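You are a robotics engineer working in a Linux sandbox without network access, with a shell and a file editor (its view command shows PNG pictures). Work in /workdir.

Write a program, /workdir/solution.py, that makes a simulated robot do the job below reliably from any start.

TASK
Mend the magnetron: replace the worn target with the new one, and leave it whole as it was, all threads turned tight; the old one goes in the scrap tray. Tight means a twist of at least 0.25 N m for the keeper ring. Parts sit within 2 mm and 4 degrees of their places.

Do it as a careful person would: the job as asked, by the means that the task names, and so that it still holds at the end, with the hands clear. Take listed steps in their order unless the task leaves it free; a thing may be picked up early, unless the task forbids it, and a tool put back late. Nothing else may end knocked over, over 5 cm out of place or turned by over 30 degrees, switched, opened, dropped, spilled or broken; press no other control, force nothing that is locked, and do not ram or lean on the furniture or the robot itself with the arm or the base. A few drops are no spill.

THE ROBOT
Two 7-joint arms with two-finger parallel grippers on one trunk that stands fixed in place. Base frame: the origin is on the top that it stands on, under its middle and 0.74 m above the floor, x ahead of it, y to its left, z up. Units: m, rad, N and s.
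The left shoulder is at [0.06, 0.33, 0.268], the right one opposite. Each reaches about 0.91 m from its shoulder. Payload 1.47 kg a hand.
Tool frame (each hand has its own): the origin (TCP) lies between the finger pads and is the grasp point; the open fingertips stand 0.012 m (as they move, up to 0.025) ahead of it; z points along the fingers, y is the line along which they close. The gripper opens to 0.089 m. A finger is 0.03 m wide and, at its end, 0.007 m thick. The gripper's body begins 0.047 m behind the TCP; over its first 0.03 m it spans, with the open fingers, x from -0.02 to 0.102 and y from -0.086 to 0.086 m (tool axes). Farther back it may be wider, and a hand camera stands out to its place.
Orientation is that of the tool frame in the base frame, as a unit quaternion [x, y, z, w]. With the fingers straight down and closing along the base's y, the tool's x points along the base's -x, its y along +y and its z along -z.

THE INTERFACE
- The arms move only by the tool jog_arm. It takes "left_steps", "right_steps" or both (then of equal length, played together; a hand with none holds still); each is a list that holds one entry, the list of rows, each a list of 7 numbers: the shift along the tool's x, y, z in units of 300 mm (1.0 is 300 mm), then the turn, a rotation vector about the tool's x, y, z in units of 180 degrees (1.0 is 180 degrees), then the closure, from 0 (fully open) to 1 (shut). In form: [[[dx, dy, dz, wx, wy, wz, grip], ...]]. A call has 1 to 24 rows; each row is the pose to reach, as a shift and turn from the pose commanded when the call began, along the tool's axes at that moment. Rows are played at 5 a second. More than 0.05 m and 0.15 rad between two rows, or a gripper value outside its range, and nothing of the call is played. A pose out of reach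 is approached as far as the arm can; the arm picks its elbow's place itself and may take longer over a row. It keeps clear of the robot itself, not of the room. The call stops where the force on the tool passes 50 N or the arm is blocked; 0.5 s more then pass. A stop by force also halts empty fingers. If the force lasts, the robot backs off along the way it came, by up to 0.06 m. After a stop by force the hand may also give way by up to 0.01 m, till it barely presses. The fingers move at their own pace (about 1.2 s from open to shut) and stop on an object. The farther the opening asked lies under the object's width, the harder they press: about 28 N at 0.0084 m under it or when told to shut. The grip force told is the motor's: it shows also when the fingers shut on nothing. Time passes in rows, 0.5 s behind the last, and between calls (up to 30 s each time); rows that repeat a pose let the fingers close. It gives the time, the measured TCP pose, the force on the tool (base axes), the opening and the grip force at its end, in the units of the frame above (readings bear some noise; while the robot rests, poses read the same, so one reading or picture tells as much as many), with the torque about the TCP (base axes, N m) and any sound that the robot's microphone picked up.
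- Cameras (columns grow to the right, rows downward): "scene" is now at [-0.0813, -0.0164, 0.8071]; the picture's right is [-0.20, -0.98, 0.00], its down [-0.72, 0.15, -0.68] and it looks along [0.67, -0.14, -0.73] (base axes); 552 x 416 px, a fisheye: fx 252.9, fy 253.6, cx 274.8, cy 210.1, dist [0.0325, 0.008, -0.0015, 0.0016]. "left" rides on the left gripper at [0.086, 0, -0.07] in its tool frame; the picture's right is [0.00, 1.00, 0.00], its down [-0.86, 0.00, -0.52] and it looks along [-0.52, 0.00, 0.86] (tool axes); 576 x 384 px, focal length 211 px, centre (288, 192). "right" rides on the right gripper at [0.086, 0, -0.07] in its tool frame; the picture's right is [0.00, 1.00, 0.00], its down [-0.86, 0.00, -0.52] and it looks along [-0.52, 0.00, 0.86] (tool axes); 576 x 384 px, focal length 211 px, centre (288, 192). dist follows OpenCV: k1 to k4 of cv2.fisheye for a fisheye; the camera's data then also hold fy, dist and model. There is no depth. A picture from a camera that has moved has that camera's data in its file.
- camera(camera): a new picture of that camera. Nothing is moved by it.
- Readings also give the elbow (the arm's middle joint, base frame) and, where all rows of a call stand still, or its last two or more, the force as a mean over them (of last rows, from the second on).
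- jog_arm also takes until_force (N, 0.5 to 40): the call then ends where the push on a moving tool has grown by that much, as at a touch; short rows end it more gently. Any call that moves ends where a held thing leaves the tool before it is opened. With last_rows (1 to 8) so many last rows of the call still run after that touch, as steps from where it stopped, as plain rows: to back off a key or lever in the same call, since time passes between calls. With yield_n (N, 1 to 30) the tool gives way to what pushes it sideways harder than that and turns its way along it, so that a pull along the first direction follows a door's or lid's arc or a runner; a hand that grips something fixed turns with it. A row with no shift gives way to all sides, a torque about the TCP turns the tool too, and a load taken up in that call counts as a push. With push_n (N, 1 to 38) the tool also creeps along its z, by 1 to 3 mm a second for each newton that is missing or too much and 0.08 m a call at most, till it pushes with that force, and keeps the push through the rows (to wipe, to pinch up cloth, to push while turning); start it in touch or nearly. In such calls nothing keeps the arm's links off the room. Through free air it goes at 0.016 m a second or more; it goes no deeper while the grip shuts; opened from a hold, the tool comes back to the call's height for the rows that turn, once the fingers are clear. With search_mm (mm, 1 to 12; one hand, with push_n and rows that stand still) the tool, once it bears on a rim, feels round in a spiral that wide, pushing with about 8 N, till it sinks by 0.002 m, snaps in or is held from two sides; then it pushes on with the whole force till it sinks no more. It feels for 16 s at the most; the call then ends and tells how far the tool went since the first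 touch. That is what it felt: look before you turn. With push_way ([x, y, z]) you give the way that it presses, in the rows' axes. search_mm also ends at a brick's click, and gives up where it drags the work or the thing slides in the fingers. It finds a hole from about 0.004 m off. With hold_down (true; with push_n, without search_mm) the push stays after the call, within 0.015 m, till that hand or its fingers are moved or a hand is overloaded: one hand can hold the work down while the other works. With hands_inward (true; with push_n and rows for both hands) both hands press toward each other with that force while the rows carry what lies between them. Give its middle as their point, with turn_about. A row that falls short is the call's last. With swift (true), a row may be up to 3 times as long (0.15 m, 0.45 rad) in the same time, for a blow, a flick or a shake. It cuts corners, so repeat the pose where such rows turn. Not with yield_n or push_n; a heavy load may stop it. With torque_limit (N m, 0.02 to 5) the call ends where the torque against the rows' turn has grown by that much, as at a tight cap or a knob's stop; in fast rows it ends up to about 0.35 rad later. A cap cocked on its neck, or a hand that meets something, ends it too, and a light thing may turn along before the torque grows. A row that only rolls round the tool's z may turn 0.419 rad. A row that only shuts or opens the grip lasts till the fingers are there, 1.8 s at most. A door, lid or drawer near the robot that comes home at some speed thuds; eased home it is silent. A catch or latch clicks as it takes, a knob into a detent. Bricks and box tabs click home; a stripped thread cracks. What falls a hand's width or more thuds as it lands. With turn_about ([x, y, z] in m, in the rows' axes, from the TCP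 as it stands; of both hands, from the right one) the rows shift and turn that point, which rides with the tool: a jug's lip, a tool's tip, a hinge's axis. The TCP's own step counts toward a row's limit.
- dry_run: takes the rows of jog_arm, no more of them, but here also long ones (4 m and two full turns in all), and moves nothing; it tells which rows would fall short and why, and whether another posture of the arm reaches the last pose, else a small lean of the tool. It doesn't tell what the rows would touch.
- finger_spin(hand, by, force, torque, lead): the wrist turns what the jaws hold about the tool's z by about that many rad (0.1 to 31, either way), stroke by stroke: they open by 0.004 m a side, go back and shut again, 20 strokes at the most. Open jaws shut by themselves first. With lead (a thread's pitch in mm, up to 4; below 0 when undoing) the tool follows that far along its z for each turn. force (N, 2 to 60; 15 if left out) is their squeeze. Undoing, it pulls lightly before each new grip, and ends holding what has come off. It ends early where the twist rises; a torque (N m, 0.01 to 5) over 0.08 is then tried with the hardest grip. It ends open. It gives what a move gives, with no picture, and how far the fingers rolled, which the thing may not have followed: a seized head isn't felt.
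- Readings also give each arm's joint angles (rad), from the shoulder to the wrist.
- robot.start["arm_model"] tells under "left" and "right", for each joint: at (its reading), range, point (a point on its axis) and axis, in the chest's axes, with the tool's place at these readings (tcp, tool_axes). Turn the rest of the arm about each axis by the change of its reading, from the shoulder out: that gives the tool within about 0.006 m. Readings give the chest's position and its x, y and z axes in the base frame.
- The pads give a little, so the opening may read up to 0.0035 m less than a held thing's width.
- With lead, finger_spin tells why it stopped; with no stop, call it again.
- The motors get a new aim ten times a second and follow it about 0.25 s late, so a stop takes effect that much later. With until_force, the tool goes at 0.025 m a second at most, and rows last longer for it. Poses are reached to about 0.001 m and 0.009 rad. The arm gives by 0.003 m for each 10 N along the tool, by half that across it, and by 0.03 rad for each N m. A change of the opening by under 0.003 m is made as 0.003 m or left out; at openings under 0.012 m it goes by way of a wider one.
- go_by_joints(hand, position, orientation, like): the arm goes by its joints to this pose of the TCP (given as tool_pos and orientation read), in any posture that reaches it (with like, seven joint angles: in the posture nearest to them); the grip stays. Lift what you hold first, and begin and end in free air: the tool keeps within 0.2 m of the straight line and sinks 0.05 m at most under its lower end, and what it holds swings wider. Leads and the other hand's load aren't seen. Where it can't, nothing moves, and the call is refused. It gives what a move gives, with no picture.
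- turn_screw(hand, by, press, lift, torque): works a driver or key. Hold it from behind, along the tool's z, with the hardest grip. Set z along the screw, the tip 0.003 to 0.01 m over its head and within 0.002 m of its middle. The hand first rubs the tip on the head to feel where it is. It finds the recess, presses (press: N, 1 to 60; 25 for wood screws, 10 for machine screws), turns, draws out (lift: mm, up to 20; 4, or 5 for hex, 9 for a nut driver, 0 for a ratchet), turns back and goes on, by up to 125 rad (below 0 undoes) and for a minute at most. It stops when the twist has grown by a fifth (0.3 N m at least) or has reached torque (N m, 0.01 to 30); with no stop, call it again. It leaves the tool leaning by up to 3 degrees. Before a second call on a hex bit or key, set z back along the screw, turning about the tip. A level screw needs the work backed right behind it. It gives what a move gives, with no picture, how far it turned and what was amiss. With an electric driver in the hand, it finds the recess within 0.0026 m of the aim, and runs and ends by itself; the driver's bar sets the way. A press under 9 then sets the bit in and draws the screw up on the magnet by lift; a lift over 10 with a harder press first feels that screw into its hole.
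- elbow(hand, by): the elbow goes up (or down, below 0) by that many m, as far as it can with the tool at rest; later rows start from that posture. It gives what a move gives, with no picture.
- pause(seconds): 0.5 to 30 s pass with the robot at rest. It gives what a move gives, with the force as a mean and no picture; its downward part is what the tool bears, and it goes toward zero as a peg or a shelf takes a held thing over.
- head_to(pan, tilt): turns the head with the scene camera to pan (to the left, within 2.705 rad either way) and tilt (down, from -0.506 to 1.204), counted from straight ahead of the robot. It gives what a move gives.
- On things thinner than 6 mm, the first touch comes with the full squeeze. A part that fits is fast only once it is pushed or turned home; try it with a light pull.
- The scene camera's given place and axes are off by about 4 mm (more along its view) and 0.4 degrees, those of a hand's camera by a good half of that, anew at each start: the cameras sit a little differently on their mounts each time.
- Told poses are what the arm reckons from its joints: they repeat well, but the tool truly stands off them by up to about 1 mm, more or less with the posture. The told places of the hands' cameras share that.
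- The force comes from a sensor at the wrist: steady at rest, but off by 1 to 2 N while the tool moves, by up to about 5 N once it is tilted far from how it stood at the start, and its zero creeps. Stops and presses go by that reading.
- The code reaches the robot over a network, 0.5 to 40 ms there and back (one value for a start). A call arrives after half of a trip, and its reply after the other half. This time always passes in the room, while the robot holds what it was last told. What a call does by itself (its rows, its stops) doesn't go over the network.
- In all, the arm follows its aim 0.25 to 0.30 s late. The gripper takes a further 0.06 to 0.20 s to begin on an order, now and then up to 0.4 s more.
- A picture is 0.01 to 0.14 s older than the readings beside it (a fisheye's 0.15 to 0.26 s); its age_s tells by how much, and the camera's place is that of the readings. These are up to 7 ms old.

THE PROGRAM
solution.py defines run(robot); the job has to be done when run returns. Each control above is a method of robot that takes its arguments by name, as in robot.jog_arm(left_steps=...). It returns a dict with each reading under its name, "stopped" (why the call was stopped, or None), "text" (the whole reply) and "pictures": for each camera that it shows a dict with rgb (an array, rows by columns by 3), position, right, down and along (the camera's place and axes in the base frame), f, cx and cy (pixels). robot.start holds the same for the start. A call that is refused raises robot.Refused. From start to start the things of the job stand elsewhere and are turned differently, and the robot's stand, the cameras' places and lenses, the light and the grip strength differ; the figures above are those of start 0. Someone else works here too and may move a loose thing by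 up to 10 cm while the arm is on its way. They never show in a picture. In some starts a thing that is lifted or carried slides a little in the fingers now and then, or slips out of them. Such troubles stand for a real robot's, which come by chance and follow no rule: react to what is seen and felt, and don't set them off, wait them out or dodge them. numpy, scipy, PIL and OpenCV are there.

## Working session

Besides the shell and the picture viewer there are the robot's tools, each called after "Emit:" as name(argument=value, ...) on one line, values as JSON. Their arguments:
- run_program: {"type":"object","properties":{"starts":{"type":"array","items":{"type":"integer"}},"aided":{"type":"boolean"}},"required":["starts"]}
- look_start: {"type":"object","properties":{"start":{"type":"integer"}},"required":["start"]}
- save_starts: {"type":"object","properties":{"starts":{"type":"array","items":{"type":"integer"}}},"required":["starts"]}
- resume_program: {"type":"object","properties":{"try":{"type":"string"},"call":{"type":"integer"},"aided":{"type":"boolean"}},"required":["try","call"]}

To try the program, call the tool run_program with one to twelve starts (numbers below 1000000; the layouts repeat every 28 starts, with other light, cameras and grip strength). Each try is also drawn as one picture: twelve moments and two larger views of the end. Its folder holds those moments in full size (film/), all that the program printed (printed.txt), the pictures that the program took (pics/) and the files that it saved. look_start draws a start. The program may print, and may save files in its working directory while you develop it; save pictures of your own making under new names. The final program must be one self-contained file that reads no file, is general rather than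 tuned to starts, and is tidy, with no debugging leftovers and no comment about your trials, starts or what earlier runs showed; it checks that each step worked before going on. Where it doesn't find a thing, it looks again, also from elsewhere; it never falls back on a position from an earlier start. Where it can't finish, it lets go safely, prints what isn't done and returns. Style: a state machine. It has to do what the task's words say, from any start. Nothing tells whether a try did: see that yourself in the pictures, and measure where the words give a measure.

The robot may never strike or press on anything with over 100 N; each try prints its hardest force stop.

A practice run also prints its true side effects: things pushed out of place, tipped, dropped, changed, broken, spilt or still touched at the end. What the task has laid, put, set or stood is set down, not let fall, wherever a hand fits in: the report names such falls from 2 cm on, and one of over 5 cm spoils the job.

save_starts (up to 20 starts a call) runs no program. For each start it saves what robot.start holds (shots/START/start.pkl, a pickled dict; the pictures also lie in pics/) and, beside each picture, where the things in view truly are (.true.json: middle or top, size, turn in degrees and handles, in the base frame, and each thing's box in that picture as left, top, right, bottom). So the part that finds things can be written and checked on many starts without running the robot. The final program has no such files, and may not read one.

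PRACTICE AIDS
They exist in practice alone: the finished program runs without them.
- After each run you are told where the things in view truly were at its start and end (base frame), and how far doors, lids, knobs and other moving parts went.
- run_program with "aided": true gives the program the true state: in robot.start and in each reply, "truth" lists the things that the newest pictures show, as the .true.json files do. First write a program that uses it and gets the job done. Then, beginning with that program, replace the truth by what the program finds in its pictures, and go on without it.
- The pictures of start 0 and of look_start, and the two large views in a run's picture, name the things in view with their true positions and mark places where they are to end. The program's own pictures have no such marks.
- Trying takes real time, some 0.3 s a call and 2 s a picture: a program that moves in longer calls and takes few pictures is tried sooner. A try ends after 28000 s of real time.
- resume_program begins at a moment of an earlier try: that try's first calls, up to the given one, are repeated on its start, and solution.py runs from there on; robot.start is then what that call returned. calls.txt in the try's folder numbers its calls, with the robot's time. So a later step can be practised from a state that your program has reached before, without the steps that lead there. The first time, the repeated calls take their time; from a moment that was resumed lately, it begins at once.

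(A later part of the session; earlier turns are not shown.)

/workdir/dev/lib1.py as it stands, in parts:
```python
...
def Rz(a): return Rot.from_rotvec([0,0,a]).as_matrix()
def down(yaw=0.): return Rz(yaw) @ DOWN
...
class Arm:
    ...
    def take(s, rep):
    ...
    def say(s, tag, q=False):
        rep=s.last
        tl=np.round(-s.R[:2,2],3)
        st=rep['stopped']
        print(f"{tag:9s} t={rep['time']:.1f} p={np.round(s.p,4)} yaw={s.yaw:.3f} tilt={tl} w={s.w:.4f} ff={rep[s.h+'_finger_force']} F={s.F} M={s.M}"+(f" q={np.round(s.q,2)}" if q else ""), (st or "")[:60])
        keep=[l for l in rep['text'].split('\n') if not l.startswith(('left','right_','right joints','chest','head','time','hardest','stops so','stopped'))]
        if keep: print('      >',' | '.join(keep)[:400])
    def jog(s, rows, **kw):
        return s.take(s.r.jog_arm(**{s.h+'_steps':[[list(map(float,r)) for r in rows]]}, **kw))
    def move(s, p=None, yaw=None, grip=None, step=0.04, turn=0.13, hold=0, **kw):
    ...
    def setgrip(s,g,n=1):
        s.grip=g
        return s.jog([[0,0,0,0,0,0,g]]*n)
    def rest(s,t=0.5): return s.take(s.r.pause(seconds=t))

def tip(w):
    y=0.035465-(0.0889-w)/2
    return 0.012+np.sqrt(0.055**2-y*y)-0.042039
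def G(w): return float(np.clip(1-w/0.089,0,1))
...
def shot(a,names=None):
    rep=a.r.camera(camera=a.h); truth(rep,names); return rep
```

```bash
cd /workdir; sed -n 40,44p runs/006_start0/calls.txt; cat > dev/e13.py <<'E'
def run(robot):
    a=Arm(robot,'right')
    M=np.array([0.51,-0.19,0]); Y=np.pi/2
    def ring():
        rep=robot.camera(camera='right')
        return [t['yaw'] for t in rep['truth'] if t['name'] in('keeper ring','magnetron')]
    def turn(ang,n,**kw):
        y0=a.yaw; a.jog([[0,0,0,0,0,ang*j/n/np.pi,1] for j in range(1,n+1)],**kw); return round(np.degrees(a.yaw-y0),1)
    def chatter():
        v=[]
        for k in range(4): a.rest(); v.append(a.M.copy())
        return np.round(np.sqrt((np.array(v)[:,:2]**2).sum(1).mean()),2), np.array(v)[:,2]
    for z,mode in [(0.085,'plain'),(0.078,'plain'),(0.085,'push'),(0.078,'push'),(0.078,'lim'),(0.078,'slowlim')]:
        a.move(M+0.085*Z,Y,grip=G(0.06)); a.move(M+z*Z,Y); a.setgrip(1)
        r0=ring(); c0=chatter()
        if mode=='plain': d=turn(0.7,7)
        if mode=='push': a.jog([[0,0,0,0,0,0,1]]*4,push_n=8); d=turn(0.7,7,push_n=8)
        if mode=='lim': d=turn(0.7,7,torque_limit=0.35)
        if mode=='slowlim': d=turn(0.7,24,torque_limit=0.35)
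        st=a.last['stopped']; m=a.M[2]
        print(z,mode,'w',a.w,'before',r0,c0,'hand',d,'Mz',m,chatter(),'after',ring(),(st or '')[:200])
        a.setgrip(G(0.06)); a.move(M+z*Z,Y); a.setgrip(1)
        r=ring()[0]
        d=turn(-np.radians(10-r),6); print('   undo',d,ring()); a.setgrip(G(0.06))
E
cat dev/lib1.py dev/e13.py > solution.py
```

```text
40 45.0 s jog_arm
41 45.9 s jog_arm
42 45.9 s camera
43 47.6 s jog_arm
44 47.6 s camera
```

Emit:
resume_program(try="runs/006_start0", call=42, aided=true)

```text
start 0: the program ran to its end; ended at 182 s after 128 calls; force stops 0; side effects: none; picture: runs/016_start0/film.png
truly, at the start (base frame, m): new target middle [0.754, -0.232, 0.015], turned 1.0 degrees; ground shield middle [0.51, -0.19, 0.065], turned 0.0 degrees; dust cover middle [0.51, -0.19, 0.095], turned 0.0 degrees; scrap top [0.66, -0.11, 0.012], turned 0.0 degrees; magnetron leaflet middle [0.577, 0.17, 0.133], turned -2.0 degrees; grey kit board middle [0.51, -0.13, 0.004], turned 0.0 degrees; magnetron middle [0.51, -0.19, 0.038], turned 0.0 degrees; scrap tray middle [0.66, -0.11, 0.022], turned 0.0 degrees
truly, at the end (base frame, m): ground shield middle [0.35, -0.119, 0.031], turned 90.0 degrees; dust cover middle [0.26, -0.189, 0.021], turned 0.0 degrees; keeper ring middle [0.51, -0.19, 0.07], turned 6.0 degrees; worn target middle [0.51, -0.19, 0.071], turned 0.0 degrees; scrap top [0.66, -0.11, 0.012], turned 0.0 degrees; magnetron middle [0.51, -0.19, 0.038], turned 0.0 degrees; grey kit board middle [0.51, -0.13, 0.004], turned 0.0 degrees; scrap tray middle [0.66, -0.11, 0.022], turned 0.0 degrees; magnetron leaflet middle [0.577, 0.17, 0.133], turned -2.0 degrees
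0.085 plain w 0.0472 before [0.0, 0.0] (np.float64(0.39), array([ 0.04, -0.05,  0.  , -0.03])) hand -39.7 Mz 0.2 (np.float64(0.36), array([ 0.1 , -0.1 , -0.11, -0.14])) after [-11.0, 0.0] 
   undo 20.9 [9.0, 0.0]
0.078 plain w 0.0472 before [9.0, 0.0] (np.float64(0.39), array([-0.05, -0.05, -0.05, -0.05])) hand -39.6 Mz 0.26 (np.float64(0.43), array([ 0.04,  0.12, -0.06, -0.07])) after [-11.0, 0.0] 
   undo 21.0 [9.0, 0.0]
0.085 push w 0.0472 before [10.0, 0.0] (np.float64(0.26), array([-0.01,  0.  , -0.06,  0.04])) hand -39.6 Mz 0.29 (np.float64(0.2), array([0.13, 0.18, 0.09, 0.04])) after [-11.0, 0.0] 
   undo 21.0 [9.0, 0.0]
0.078 push w 0.0472 before [9.0, 0.0] (np.float64(0.35), array([0.03, 0.05, 0.04, 0.  ])) hand -39.3 Mz 0.3 (np.float64(0.23), array([ 0.18,  0.05,  0.01, -0.05])) after [-11.0, 0.0] 
   undo 20.9 [10.0, 0.0]
0.078 lim w 0.0468 before [10.0, 0.0] (np.float64(0.47), array([0.05, 0.04, 0.02, 0.  ])) hand -19.5 Mz -0.31 (np.float64(0.49), array([-0.21, -0.2 , -0.07,  0.03])) after [-8.0, 0.0] stopped in row 5 (right hand): the torque grew by the amount asked; the commanded pose is now the measured one
   undo 17.7 [6.0, 0.0]
0.078 slowlim w 0.0468 before [7.0, 0.0] (np.float64(0.31), array([-0.05, -0.02,  0.03, -0.05])) hand -16.4 Mz -0.08 (np.float64(0.42), array([-0.13, -0.1 , -0.03,  0.01])) after [-6.0, 0.0] stopped in row 11 (right hand): the torque grew by the amount asked; the commanded pose is now the measured one
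   undo 15.9 [6.0, 0.0]
```

```bash
cd /workdir; cat >> dev/lib1.py <<'E'
def align(a,p,yaw=None,tol=0.00025):
    yaw=a.yaw if yaw is None else yaw
    a.move(p,yaw)
    for k in range(8):
        e=p-a.p
        if np.hypot(*e[:2])<tol: return k
        w=Rot.from_matrix(a.R.T@down(yaw)).as_rotvec()
        if np.linalg.norm(w)<0.006: w=w*0
        a.jog([[*(a.R.T@(e+0.0016*Z)/0.3),*(w/np.pi),a.grip],[*(a.R.T@e/0.3),*(w/np.pi),a.grip]])
    return 9
def ring_truth(a,name='keeper ring'):
    t=[t for t in a.r.camera(camera='right')['truth'] if t['name']==name]
    return (t[0]['centre'],t[0]['yaw'],t[0]['tilt']) if t else None
E
cat > dev/e14.py <<'E'
def run(robot):
    a=Arm(robot,'right'); a.grip=1
    M=np.array([0.5102,-0.1904,0]); Y2=4.6
    for mode in ('back','search'):
      for d in ([0,0,0],[0.0006,0,0],[0,0.0006,0],[-0.001,0,0],[0,-0.001,0],[0.0012,0.0012,0]):
        a.move(a.p+0.008*Z,step=0.002,until_force=8); up=a.p[2]
        a.move(M+0.1*Z,Y2)
        k=align(a,M+0.096*Z+d,Y2)
        a.move(a.p-0.012*Z,step=0.001,until_force=3); z1=a.p[2]; e=np.round((a.p-M)[:2]*1e3,1)
        if mode=='back': a.jog([[0,0,0,0,0,-0.06*j/np.pi,1] for j in range(1,11)],push_n=4)
        else: a.jog([[0,0,0,0,0,0,1]]*4,push_n=5,search_mm=3)
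        print(mode,d,'up',up,'k',k,'e',e,'touch',z1,'then',a.p[2],np.round((a.p-M)[:2]*1e3,1),a.F,ring_truth(a),(a.last['stopped'] or '')[:150])
    print(a.last['text'][-400:])
E
cat dev/lib1.py dev/e14.py > solution.py
```

```text
(no output)
```

Emit:
resume_program(try="runs/012_start0", call=138, aided=true)

```text
start 0: the program ran to its end; ended at 505 s after 124 calls; force stops 0; side effects: sh keeper is still touched; picture: runs/017_start0/film.png
truly, at the start (base frame, m): new target middle [0.754, -0.232, 0.015], turned 1.0 degrees; ground shield middle [0.51, -0.19, 0.065], turned 0.0 degrees; dust cover middle [0.51, -0.19, 0.095], turned 0.0 degrees; scrap top [0.66, -0.11, 0.012], turned 0.0 degrees; magnetron leaflet middle [0.577, 0.17, 0.133], turned -2.0 degrees; grey kit board middle [0.51, -0.13, 0.004], turned 0.0 degrees; magnetron middle [0.51, -0.19, 0.038], turned 0.0 degrees; scrap tray middle [0.66, -0.11, 0.022], turned 0.0 degrees
truly, at the end (base frame, m): new target middle [0.509, -0.191, 0.071], turned 11.0 degrees; ground shield middle [0.35, -0.12, 0.031], turned 90.0 degrees; dust cover middle [0.26, -0.189, 0.021], turned 0.0 degrees; keeper ring middle [0.509, -0.19, 0.074], turned 4.0 degrees; worn target middle [0.66, -0.11, 0.019], turned 1.0 degrees; scrap top [0.66, -0.11, 0.012], turned 0.0 degrees; magnetron middle [0.509, -0.19, 0.038], turned 2.0 degrees; grey kit board middle [0.51, -0.13, 0.004], turned 0.0 degrees; scrap tray middle [0.66, -0.11, 0.022], turned 0.0 degrees; magnetron leaflet middle [0.577, 0.17, 0.133], turned -2.0 degrees
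0) 
back [0, 0.0006, 0] up 0.0971 k 9 e [0.6 0.3] touch 0.091 then 0.087 [-0.5  0. ] [-4.2 -0.4  2.8] ([0.51, -0.19, 0.074], 76.0, 0) 
back [-0.001, 0, 0] up 0.0905 k 2 e [-0.8 -0.1] touch 0.087 then 0.0856 [-0.6 -0.3] [-1.3 -0.7  2.9] ([0.509, -0.19, 0.074], 43.0, 0) 
back [0, -0.001, 0] up 0.0854 k 9 e [ 0.  -1.3] touch 0.089 then 0.0841 [-0.2 -1.6] [-3.1 -1.1  2.6] ([0.509, -0.19, 0.074], 32.0, 0) 
back [0.0012, 0.0012, 0] up 0.0874 k 0 e [0.8 1.6] touch 0.0874 then 0.0875 [1.2 2.1] [-0.2  0.7  2.3] ([0.511, -0.187, 0.078], 32.0, 0) 
search [0, 0, 0] up 0.094 k 9 e [0.3 0.6] touch 0.0871 then 0.0835 [-1.2 -2.2] [-0.2  0.1  0.8] ([0.509, -0.19, 0.074], -1.0, 0) stopped in row 4 (right hand): it sank and bears again, or is held from two sides; the commanded pose is now the measured one
search [0.0006, 0, 0] up 0.084 k 3 e [ 1.2 -0.2] touch 0.0871 then 0.083 [-1.2 -1.5] [ 0.1 -0.5  0.5] ([0.509, -0.19, 0.074], 2.0, 0) stopped in row 4 (right hand): it sank and bears again, or is held from two sides; the commanded pose is now the measured one
search [0, 0.0006, 0] up 0.083 k 5 e [-0.4  0.5] touch 0.0866 then 0.0828 [-1.6 -0.9] [-0.1  0.5  0.6] ([0.509, -0.19, 0.074], 3.0, 0) stopped in row 4 (right hand): it sank and bears again, or is held from two sides; the commanded pose is now the measured one
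search [-0.001, 0, 0] up 0.0827 k 9 e [-0.3  0.2] touch 0.0866 then 0.0825 [-1.6 -0.8] [0.3 0.8 0.5] ([0.509, -0.19, 0.074], 4.0, 0) stopped in row 4 (right hand): it sank and bears again, or is held from two sides; the commanded pose is now the measured one
search [0, -0.001, 0] up 0.0823 k 9 e [ 0.  -0.8] touch 0.0861 then 0.0819 [-1.8 -0.5] [0.9 0.9 0.5] ([0.509, -0.19, 0.074], 5.0, 0) stopped in row 4 (right hand): it sank and bears again, or is held from two sides; the commanded pose is now the measured one
search [0.0012, 0.0012, 0] up 0.0818 k 2 e [1.1 1.3] touch 0.0854 then 0.0818 [-1.7 -0.9] [0.2 0.4 0.4] ([0.509, -0.19, 0.074], 4.0, 0) stopped in row 4 (right hand): it sank and bears again, or is held from two sides; the commanded pose is now the measured one
361]
right joints allow a turn about the tool's z of: [4.189, -2.618]
the right tool went since the first touch: [-0.0026, -0.002, -0.0039]
chest position: [-0.0001, 0.0, 0.2679]
chest axes: [[1.0, 0.0, 0.0], [0.0, 1.0, 0.0], [0.0, 0.0, 1.0]]
head pan, tilt: [-0.206, 0.822]
stopped in row 4 (right hand): it sank and bears again, or is held from two sides; the commanded pose is now the measured one
```

```bash
cd /workdir; D=$(ls -d runs/* | tail -1); cut -c1-200 $D/printed.txt | head -5
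```

```text
back [0, 0, 0] up 0.1008 k 0 e [-0.6  0. ] touch 0.089 then 0.0874 [-0.4  0.3] [-3.8  0.2  1.1] ([0.51, -0.19, 0.074], 82.0, 0) 
back [0.0006, 0, 0] up 0.0875 k 0 e [1.1 0.3] touch 0.0913 then 0.0911 [0.9 1.3] [-1.3  0.7  4.9] ([0.511, -0.189, 0.078], 82.0, 0) 
back [0, 0.0006, 0] up 0.0971 k 9 e [0.6 0.3] touch 0.091 then 0.087 [-0.5  0. ] [-4.2 -0.4  2.8] ([0.51, -0.19, 0.074], 76.0, 0) 
back [-0.001, 0, 0] up 0.0905 k 2 e [-0.8 -0.1] touch 0.087 then 0.0856 [-0.6 -0.3] [-1.3 -0.7  2.9] ([0.509, -0.19, 0.074], 43.0, 0) 
back [0, -0.001, 0] up 0.0854 k 9 e [ 0.  -1.3] touch 0.089 then 0.0841 [-0.2 -1.6] [-3.1 -1.1  2.6] ([0.509, -0.19, 0.074], 32.0, 0) 
```

```bash
cd /workdir; cat > dev/e15.py <<'E'
def run(robot):
    a=Arm(robot,'right')
    M=np.array([0.51,-0.19,0]); Y0,Y1=0.9,3.9
    z=0.083
    def turn(ang,n,**kw):
        y0=a.yaw; a.jog([[0,0,0,0,0,ang*j/n/np.pi,1] for j in range(1,n+1)],**kw); return round(np.degrees(a.yaw-y0),1)
    def pr(tag,d): print(tag,d,'t',a.last['time'],np.round((a.p-M)*1e3,1),'w',a.w,a.F,a.M,'q2',a.q[1],ring_truth(a),(a.last['stopped'] or '')[30:90])
    for k in range(9):
        a.setgrip(G(0.06)); a.move(M+z*Z,Y0); align(a,M+z*Z,Y0,0.0004); a.setgrip(1); z0=a.p[2]
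        d=turn(-3.0,10,push_n=2.5,push_way=[0,0,-1]); pr('undo',d)
        if a.p[2]-z0>0.005: break
        z+=0.0007
    a.move(a.p+0.02*Z,step=0.004,until_force=6); pr('up',0)
    a.move(M+0.11*Z,Y1); align(a,M+0.096*Z,Y1)
    a.move(a.p-0.012*Z,step=0.001,until_force=3); pr('touch',0)
    for k in range(9):
        d=turn(3.0,12,push_n=4,torque_limit=0.22); pr('do',d)
        if a.last['stopped']: break
        z=a.p[2]; a.setgrip(G(0.06)); a.move(M+z*Z,Y1); align(a,M+0.083*Z,Y1,0.0004); a.setgrip(1)
    a.setgrip(G(0.06)); align(a,M+0.082*Z,2.5,0.0004)
    rep=a.take(robot.finger_spin(hand='right',by=1.0,force=60,lead=1.5,torque=0.45)); pr('tight',rep['fingers rolled']); print(rep['stopped'])
    shot(a,['magnetron'])
E
cat dev/lib1.py dev/e15.py > solution.py
```

```text
(no output)
```

Emit:
resume_program(try="runs/006_start0", call=42, aided=true)

```text
start 0: the program ran to its end; ended at 281 s after 146 calls; force stops 0; side effects: none; picture: runs/018_start0/film.png
truly, at the start (base frame, m): new target middle [0.754, -0.232, 0.015], turned 1.0 degrees; ground shield middle [0.51, -0.19, 0.065], turned 0.0 degrees; dust cover middle [0.51, -0.19, 0.095], turned 0.0 degrees; scrap top [0.66, -0.11, 0.012], turned 0.0 degrees; magnetron leaflet middle [0.577, 0.17, 0.133], turned -2.0 degrees; grey kit board middle [0.51, -0.13, 0.004], turned 0.0 degrees; magnetron middle [0.51, -0.19, 0.038], turned 0.0 degrees; scrap tray middle [0.66, -0.11, 0.022], turned 0.0 degrees
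truly, at the end (base frame, m): ground shield middle [0.35, -0.119, 0.031], turned 90.0 degrees; dust cover middle [0.26, -0.189, 0.021], turned 0.0 degrees; keeper ring middle [0.51, -0.19, 0.07], turned 94.0 degrees; worn target middle [0.51, -0.19, 0.07], turned 0.0 degrees; scrap top [0.66, -0.11, 0.012], turned 0.0 degrees; magnetron middle [0.51, -0.19, 0.038], turned 0.0 degrees; grey kit board middle [0.51, -0.13, 0.004], turned 0.0 degrees; scrap tray middle [0.66, -0.11, 0.022], turned 0.0 degrees; magnetron leaflet middle [0.577, 0.17, 0.133], turned -2.0 degrees
do 171.9 t 68.6 [-0.3 -0.4 84.6] w 0.0472 [ 0.6 -2.4 -2.7] [-0.02 -0.01 -0.04] q2 -0.353 ([0.51, -0.19, 0.071], -16.0, 0) 
undo 171.6 t 85.1 [ 0.  -0.5 85.4] w 0.0476 [-0.2 -0.5 -0.4] [ 0.06  0.14 -0.04] q2 -0.377 ([0.51, -0.19, 0.072], 156.0, 0) 
undo 171.8 t 98.6 [-0.3 -0.2 86.2] w 0.0468 [ 0.7  0.4 -3.1] [-0.18 -0.14  0.02] q2 -0.4 ([0.51, -0.19, 0.073], -33.0, 0) 
undo 172.0 t 115.8 [ 0.  -0.3 86.8] w 0.0472 [-0.6 -1.2 -2. ] [ 0.04 -0.06 -0.03] q2 -0.419 ([0.51, -0.19, 0.073], 138.0, 0) 
undo 171.9 t 128.0 [-0.4 -0.5 86.4] w 0.0476 [-3.6  0.3 -1.2] [-0.28  0.01 -0.04] q2 -0.436 ([0.51, -0.19, 0.074], -50.0, 0) 
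undo 172.1 t 139.8 [-0.7  0.3 91.2] w 0.0468 [ 0.1  0.5 -1. ] [-0.06  0.01 -0.01] q2 -0.436 ([0.51, -0.189, 0.078], 122.0, 1) 
undo 172.2 t 152.2 [ 0.1 -0.4 91.6] w 0.0476 [ 0.2  0.4 -1.1] [-0.07  0.03  0.01] q2 -0.449 ([0.51, -0.19, 0.078], -67.0, 0) 
undo 171.7 t 164.2 [-0.6 -0.6 92.3] w 0.0472 [ 0.6  0.3 -1.3] [-0.04  0.02 -0.01] q2 -0.45 ([0.51, -0.19, 0.078], 104.0, 0) 
up 0 t 166.0 [ -0.2   0.  113. ] w 0.0472 [ 0.1  0.2 -0.9] [-0.03  0.   -0.01] q2 -0.412 ([0.51, -0.19, 0.099], 104.0, 0) 
touch 0 t 175.6 [ 0.1 -0.4 88.9] w 0.0472 [ 1.   0.6 -2.5] [-0.09 -0.06 -0.01] q2 -0.466 ([0.51, -0.19, 0.074], 104.0, 0)  the force on the tool changed by as much as was asked; the 
do -172.0 t 178.6 [-0.2 -0.3 88.1] w 0.0472 [-1.4  0.4  2.6] [-0.18 -0.02  0.05] q2 -0.97 ([0.51, -0.19, 0.074], -68.0, 0) 
do -171.7 t 192.2 [-0.5 -0.9 82.7] w 0.0476 [-1.8 -1.9  2.5] [-0.05 -0.02  0.04] q2 -0.981 ([0.51, -0.19, 0.073], 120.0, 0) 
do -172.1 t 207.8 [-0.2 -0.5 82.2] w 0.0468 [-6.  -1.2  5.8] [-0.05  0.05  0.06] q2 -0.99 ([0.51, -0.19, 0.072], -52.0, 0) 
do -172.0 t 224.7 [-0.6 -0.8 81.9] w 0.0472 [-2.3 -1.9  2.8] [0.03 0.13 0.03] q2 -0.991 ([0.51, -0.19, 0.071], 136.0, 0) 
do -171.9 t 237.4 [-0.1 -0.6 82.7] w 0.0476 [-2.8  0.   4.4] [-0.02  0.08  0.04] q2 -0.991 ([0.51, -0.19, 0.071], -36.0, 0) 
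do -172.0 t 250.5 [ 0.  -0.2 81.9] w 0.0468 [-3.6 -0.2  4.5] [-0.24 -0.32 -0.03] q2 -0.995 ([0.51, -0.19, 0.07], 152.0, 0) 
do -57.7 t 263.8 [-0.1 -0.4 82.5] w 0.0472 [-0.1  0.1 -0.4] [-0.03  0.07 -0.04] q2 -0.688 ([0.51, -0.19, 0.07], 107.0, 0)  the torque grew by the amount asked; the commanded pose is 
tight 0.157 t 281.4 [-0.2  0.  81.3] w 0.0705 [ 0.3  0.6 -0.2] [-0.09  0.03  0.01] q2 -0.796 ([0.51, -0.19, 0.07], 94.0, 0)  the torque asked for
the twist at the wrist rose to the torque asked for
     T magnetron [0.51, -0.19, 0.038] yaw 0.0 tilt 0 [0.008, 0.068]
```

```bash
cd /workdir; D=$(ls -d runs/* | tail -1); cut -c1-200 $D/printed.txt | head -7
```

```text
undo 172.1 t 55.3 [-0.1 -0.5 83.4] w 0.0472 [ 2.   0.2 -3.6] [-0.05 -0.05  0.04] q2 -0.332 ([0.51, -0.19, 0.07], 172.0, 0) 
undo 171.9 t 68.6 [-0.3 -0.4 84.6] w 0.0472 [ 0.6 -2.4 -2.7] [-0.02 -0.01 -0.04] q2 -0.353 ([0.51, -0.19, 0.071], -16.0, 0) 
undo 171.6 t 85.1 [ 0.  -0.5 85.4] w 0.0476 [-0.2 -0.5 -0.4] [ 0.06  0.14 -0.04] q2 -0.377 ([0.51, -0.19, 0.072], 156.0, 0) 
undo 171.8 t 98.6 [-0.3 -0.2 86.2] w 0.0468 [ 0.7  0.4 -3.1] [-0.18 -0.14  0.02] q2 -0.4 ([0.51, -0.19, 0.073], -33.0, 0) 
undo 172.0 t 115.8 [ 0.  -0.3 86.8] w 0.0472 [-0.6 -1.2 -2. ] [ 0.04 -0.06 -0.03] q2 -0.419 ([0.51, -0.19, 0.073], 138.0, 0) 
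undo 171.9 t 128.0 [-0.4 -0.5 86.4] w 0.0476 [-3.6  0.3 -1.2] [-0.28  0.01 -0.04] q2 -0.436 ([0.51, -0.19, 0.074], -50.0, 0) 
undo 172.1 t 139.8 [-0.7  0.3 91.2] w 0.0468 [ 0.1  0.5 -1. ] [-0.06  0.01 -0.01] q2 -0.436 ([0.51, -0.189, 0.078], 122.0, 1) 
```

```bash
cd /workdir; cat > dev/a1.py <<'E'
Y=np.pi/2
SPEC={'dust cover':(0.025,0.022,0.012),'ground shield':(0.046,0.058,0.022),'keeper ring':(0.020,0.048,0.003),
      'worn target':(0.013,0.033,0.005),'new target':(0.013,0.033,0.005)}
def run(robot):
    a=Arm(robot,'right'); l=Arm(robot,'left'); T={}; n=[0]
    def look(tag,show=()):
        rep=robot.camera(camera='right'); n[0]+=1
        for t in rep['truth']:
            if t['name'] in T and t['name'] not in show and 'centre' in t and np.linalg.norm(np.array(t['centre'])-T[t['name']]['centre'])>0.003:
                print('   MOVED',t['name'],T[t['name']]['centre'],t['centre'],t['tilt'])
            T[t['name']]=t
        pickle.dump((tag,a.p,a.R,a.w,rep['pictures']['right'],rep['truth']),open(f'k{n[0]:02d}.pkl','wb'))
        for s in show: print('  ',n[0],tag,s,'rel',np.round((np.array(T[s]['centre'])-a.p)*1e3,1),'tilt',T[s]['tilt'],'w',a.w,'Fz',a.F[2],'t',a.last['time'])
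    def pos(name): return np.array([*T[name]['centre'][:2],0])
    def foot(name): return T[name]['foot_top_z'][0]
    l.move([l.p[0],l.p[1],0.40]); l.move([0.50,0.18,0.40]); l.say('left',1)
    a.take(robot.go_by_joints(hand='right',position=[0.5,-0.28,0.30],orientation=list(Rot.from_matrix(down(Y)).as_quat()),like=[-1.5,-0.35,1.5,1.9,0.35,1.25,1.3])); a.say('survey',1)
    look('survey'); a.move([0.7,-0.28,0.27],Y); look('survey')
    M=pos('magnetron')
    for yaw,off,z in [(Y,0.05,0.20),(Y,0.05,0.13),(0.5,0.03,0.135),(2.7,0.06,0.135),(3.7,0.01,0.135),(4.7,0.04,0.15)]:
        a.move(M+z*Z+Rz(yaw)@[off,0,0],yaw); look('calib')
    a.say('calib',1)
    def pick(name,tipup=None):
        h,d,up=SPEC[name]; up=tipup or up
        for k in range(3):
            P=pos(name); top=foot(name)+h
            a.move([*a.p[:2],max(a.p[2],0.145)]); a.move(P+[0,0.05,0.145],Y,grip=G(min(d+0.025,0.089)))
            a.move(P+[0,0.05,max(top+0.04,0.10)],Y); look('top '+name)
            if np.linalg.norm(pos(name)-P)<0.005: break
        P=pos(name); a.move(P+(top+0.03)*Z,Y); align(a,P+(foot(name)+up+tip(d))*Z,Y,0.0004)
        a.setgrip(1); look('grip '+name,[name]); return a.p[2]-foot(name)
    def lift(name):
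        a.move(a.p+0.008*Z,step=0.002); a.move(a.p+0.035*Z,step=0.008); a.move([*a.p[:2],max(a.p[2],0.125)])
    def put(name,P,z,hang,seat=False):
        h,d,up=SPEC[name]
        a.move(P+[0,0.05,max(a.p[2],0.115+hang)],Y); look('pre '+name,[name])
        if a.w<d-0.005: print('LOST',name); raise RuntimeError
        if seat:
            P=pos('magnetron'); zc={'dust cover':0.088,'ground shield':0.083,'keeper ring':0.080,'new target':0.068}[name]
            a.move(P+(zc+hang+0.012)*Z,Y); align(a,P+(zc+hang+0.004)*Z,Y); look('hover '+name,[name])
        else:
            if name=='worn target': P=np.array([*T['scrap']['top'][:2],0])
            a.move(P+a.p[2]*Z,Y); a.move(P+(z+hang+0.008)*Z,Y); look('hover '+name,[name])
        a.move(P+(z+hang-0.004)*Z,Y,step=0.002,until_force=3); print('  touch',name,round((a.p[2]-hang-z)*1e3,1),a.F,np.round((a.p-P)[:2]*1e3,1),a.q)
        if seat and a.p[2]-hang-z>0.0015:
            a.jog([[0,0,0,0,0,0,1]]*4,push_n=5,search_mm=3); print('  search',round((a.p[2]-hang-z)*1e3,1),np.round((a.p-P)[:2]*1e3,1),a.last['stopped'][24:80])
    def drop(name):
        a.setgrip(G(min(SPEC[name][1]+0.016,0.089))); a.move(a.p+0.05*Z); look('after '+name,[name])
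    def turn(ang,n,**kw): a.jog([[0,0,0,0,0,ang*j/n/np.pi,1] for j in range(1,n+1)],**kw)
    try:
        h=pick('dust cover'); lift('dust cover'); put('dust cover',M+[-0.25,0,0],0.008,h); drop('dust cover')
        h=pick('ground shield'); lift('ground shield'); put('ground shield',M+[-0.16,0.07,0],0.008,h); drop('ground shield')
        h=pick('keeper ring'); print('ff',a.last['right_finger_force']); z=a.p[2]; M=pos('magnetron')
        for k in range(9):
            a.setgrip(G(0.06)); a.move(M+z*Z,0.9); a.setgrip(1); z0=a.p[2]
            turn(-3.0,10,push_n=3.5,push_way=[0,0,-1]); print('  undo',round(a.p[2]-z0,4),a.F)
            if a.p[2]-z0>0.006: break
            z+=0.0007
        lift('keeper ring'); put('keeper ring',M+[-0.14,-0.03,0],0.008,h); drop('keeper ring')
        h=pick('worn target'); lift('worn target'); put('worn target',np.array([*T['scrap']['top'][:2],0]),0.012,h); drop('worn target')
        h=pick('new target'); lift('new target'); put('new target',M,0.064,h,True); drop('new target')
        h=pick('keeper ring'); lift('keeper ring'); put('keeper ring',M,0.0645,h,True); M=pos('magnetron')
        for k in range(10):
            turn(3.0 if k else 0.7,12 if k else 4,push_n=4,torque_limit=0.22); print('  do',a.F,a.yaw)
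            if a.last['stopped']: break
            a.setgrip(G(0.06)); a.move(M+0.083*Z,3.9); a.setgrip(1)
        a.setgrip(G(0.06)); a.move(M+0.082*Z,2.5); look('seated ring',['keeper ring']); y0=T['keeper ring']['yaw']
        rep=a.take(robot.finger_spin(hand='right',by=1.0,force=60,lead=1.5,torque=0.45)); drop('keeper ring'); print('TIGHT',rep['fingers rolled'],rep['stopped'],y0-T['keeper ring']['yaw'])
        h=pick('ground shield'); lift('ground shield'); put('ground shield',M,0.042,h,True); drop('ground shield')
        h=pick('dust cover'); lift('dust cover'); put('dust cover',M,0.082,h,True); drop('dust cover')
    except RuntimeError:
        a.move([*a.p[:2],0.25],grip=0); look('lost'); a.move([0.5,-0.28,0.3],Y); look('lost')
    for k,t in T.items(): print('END',k,t.get('centre'),t['yaw'],t.get('tilt'))
E
cat dev/lib1.py dev/a1.py > solution.py
```

```text
(no output)
```

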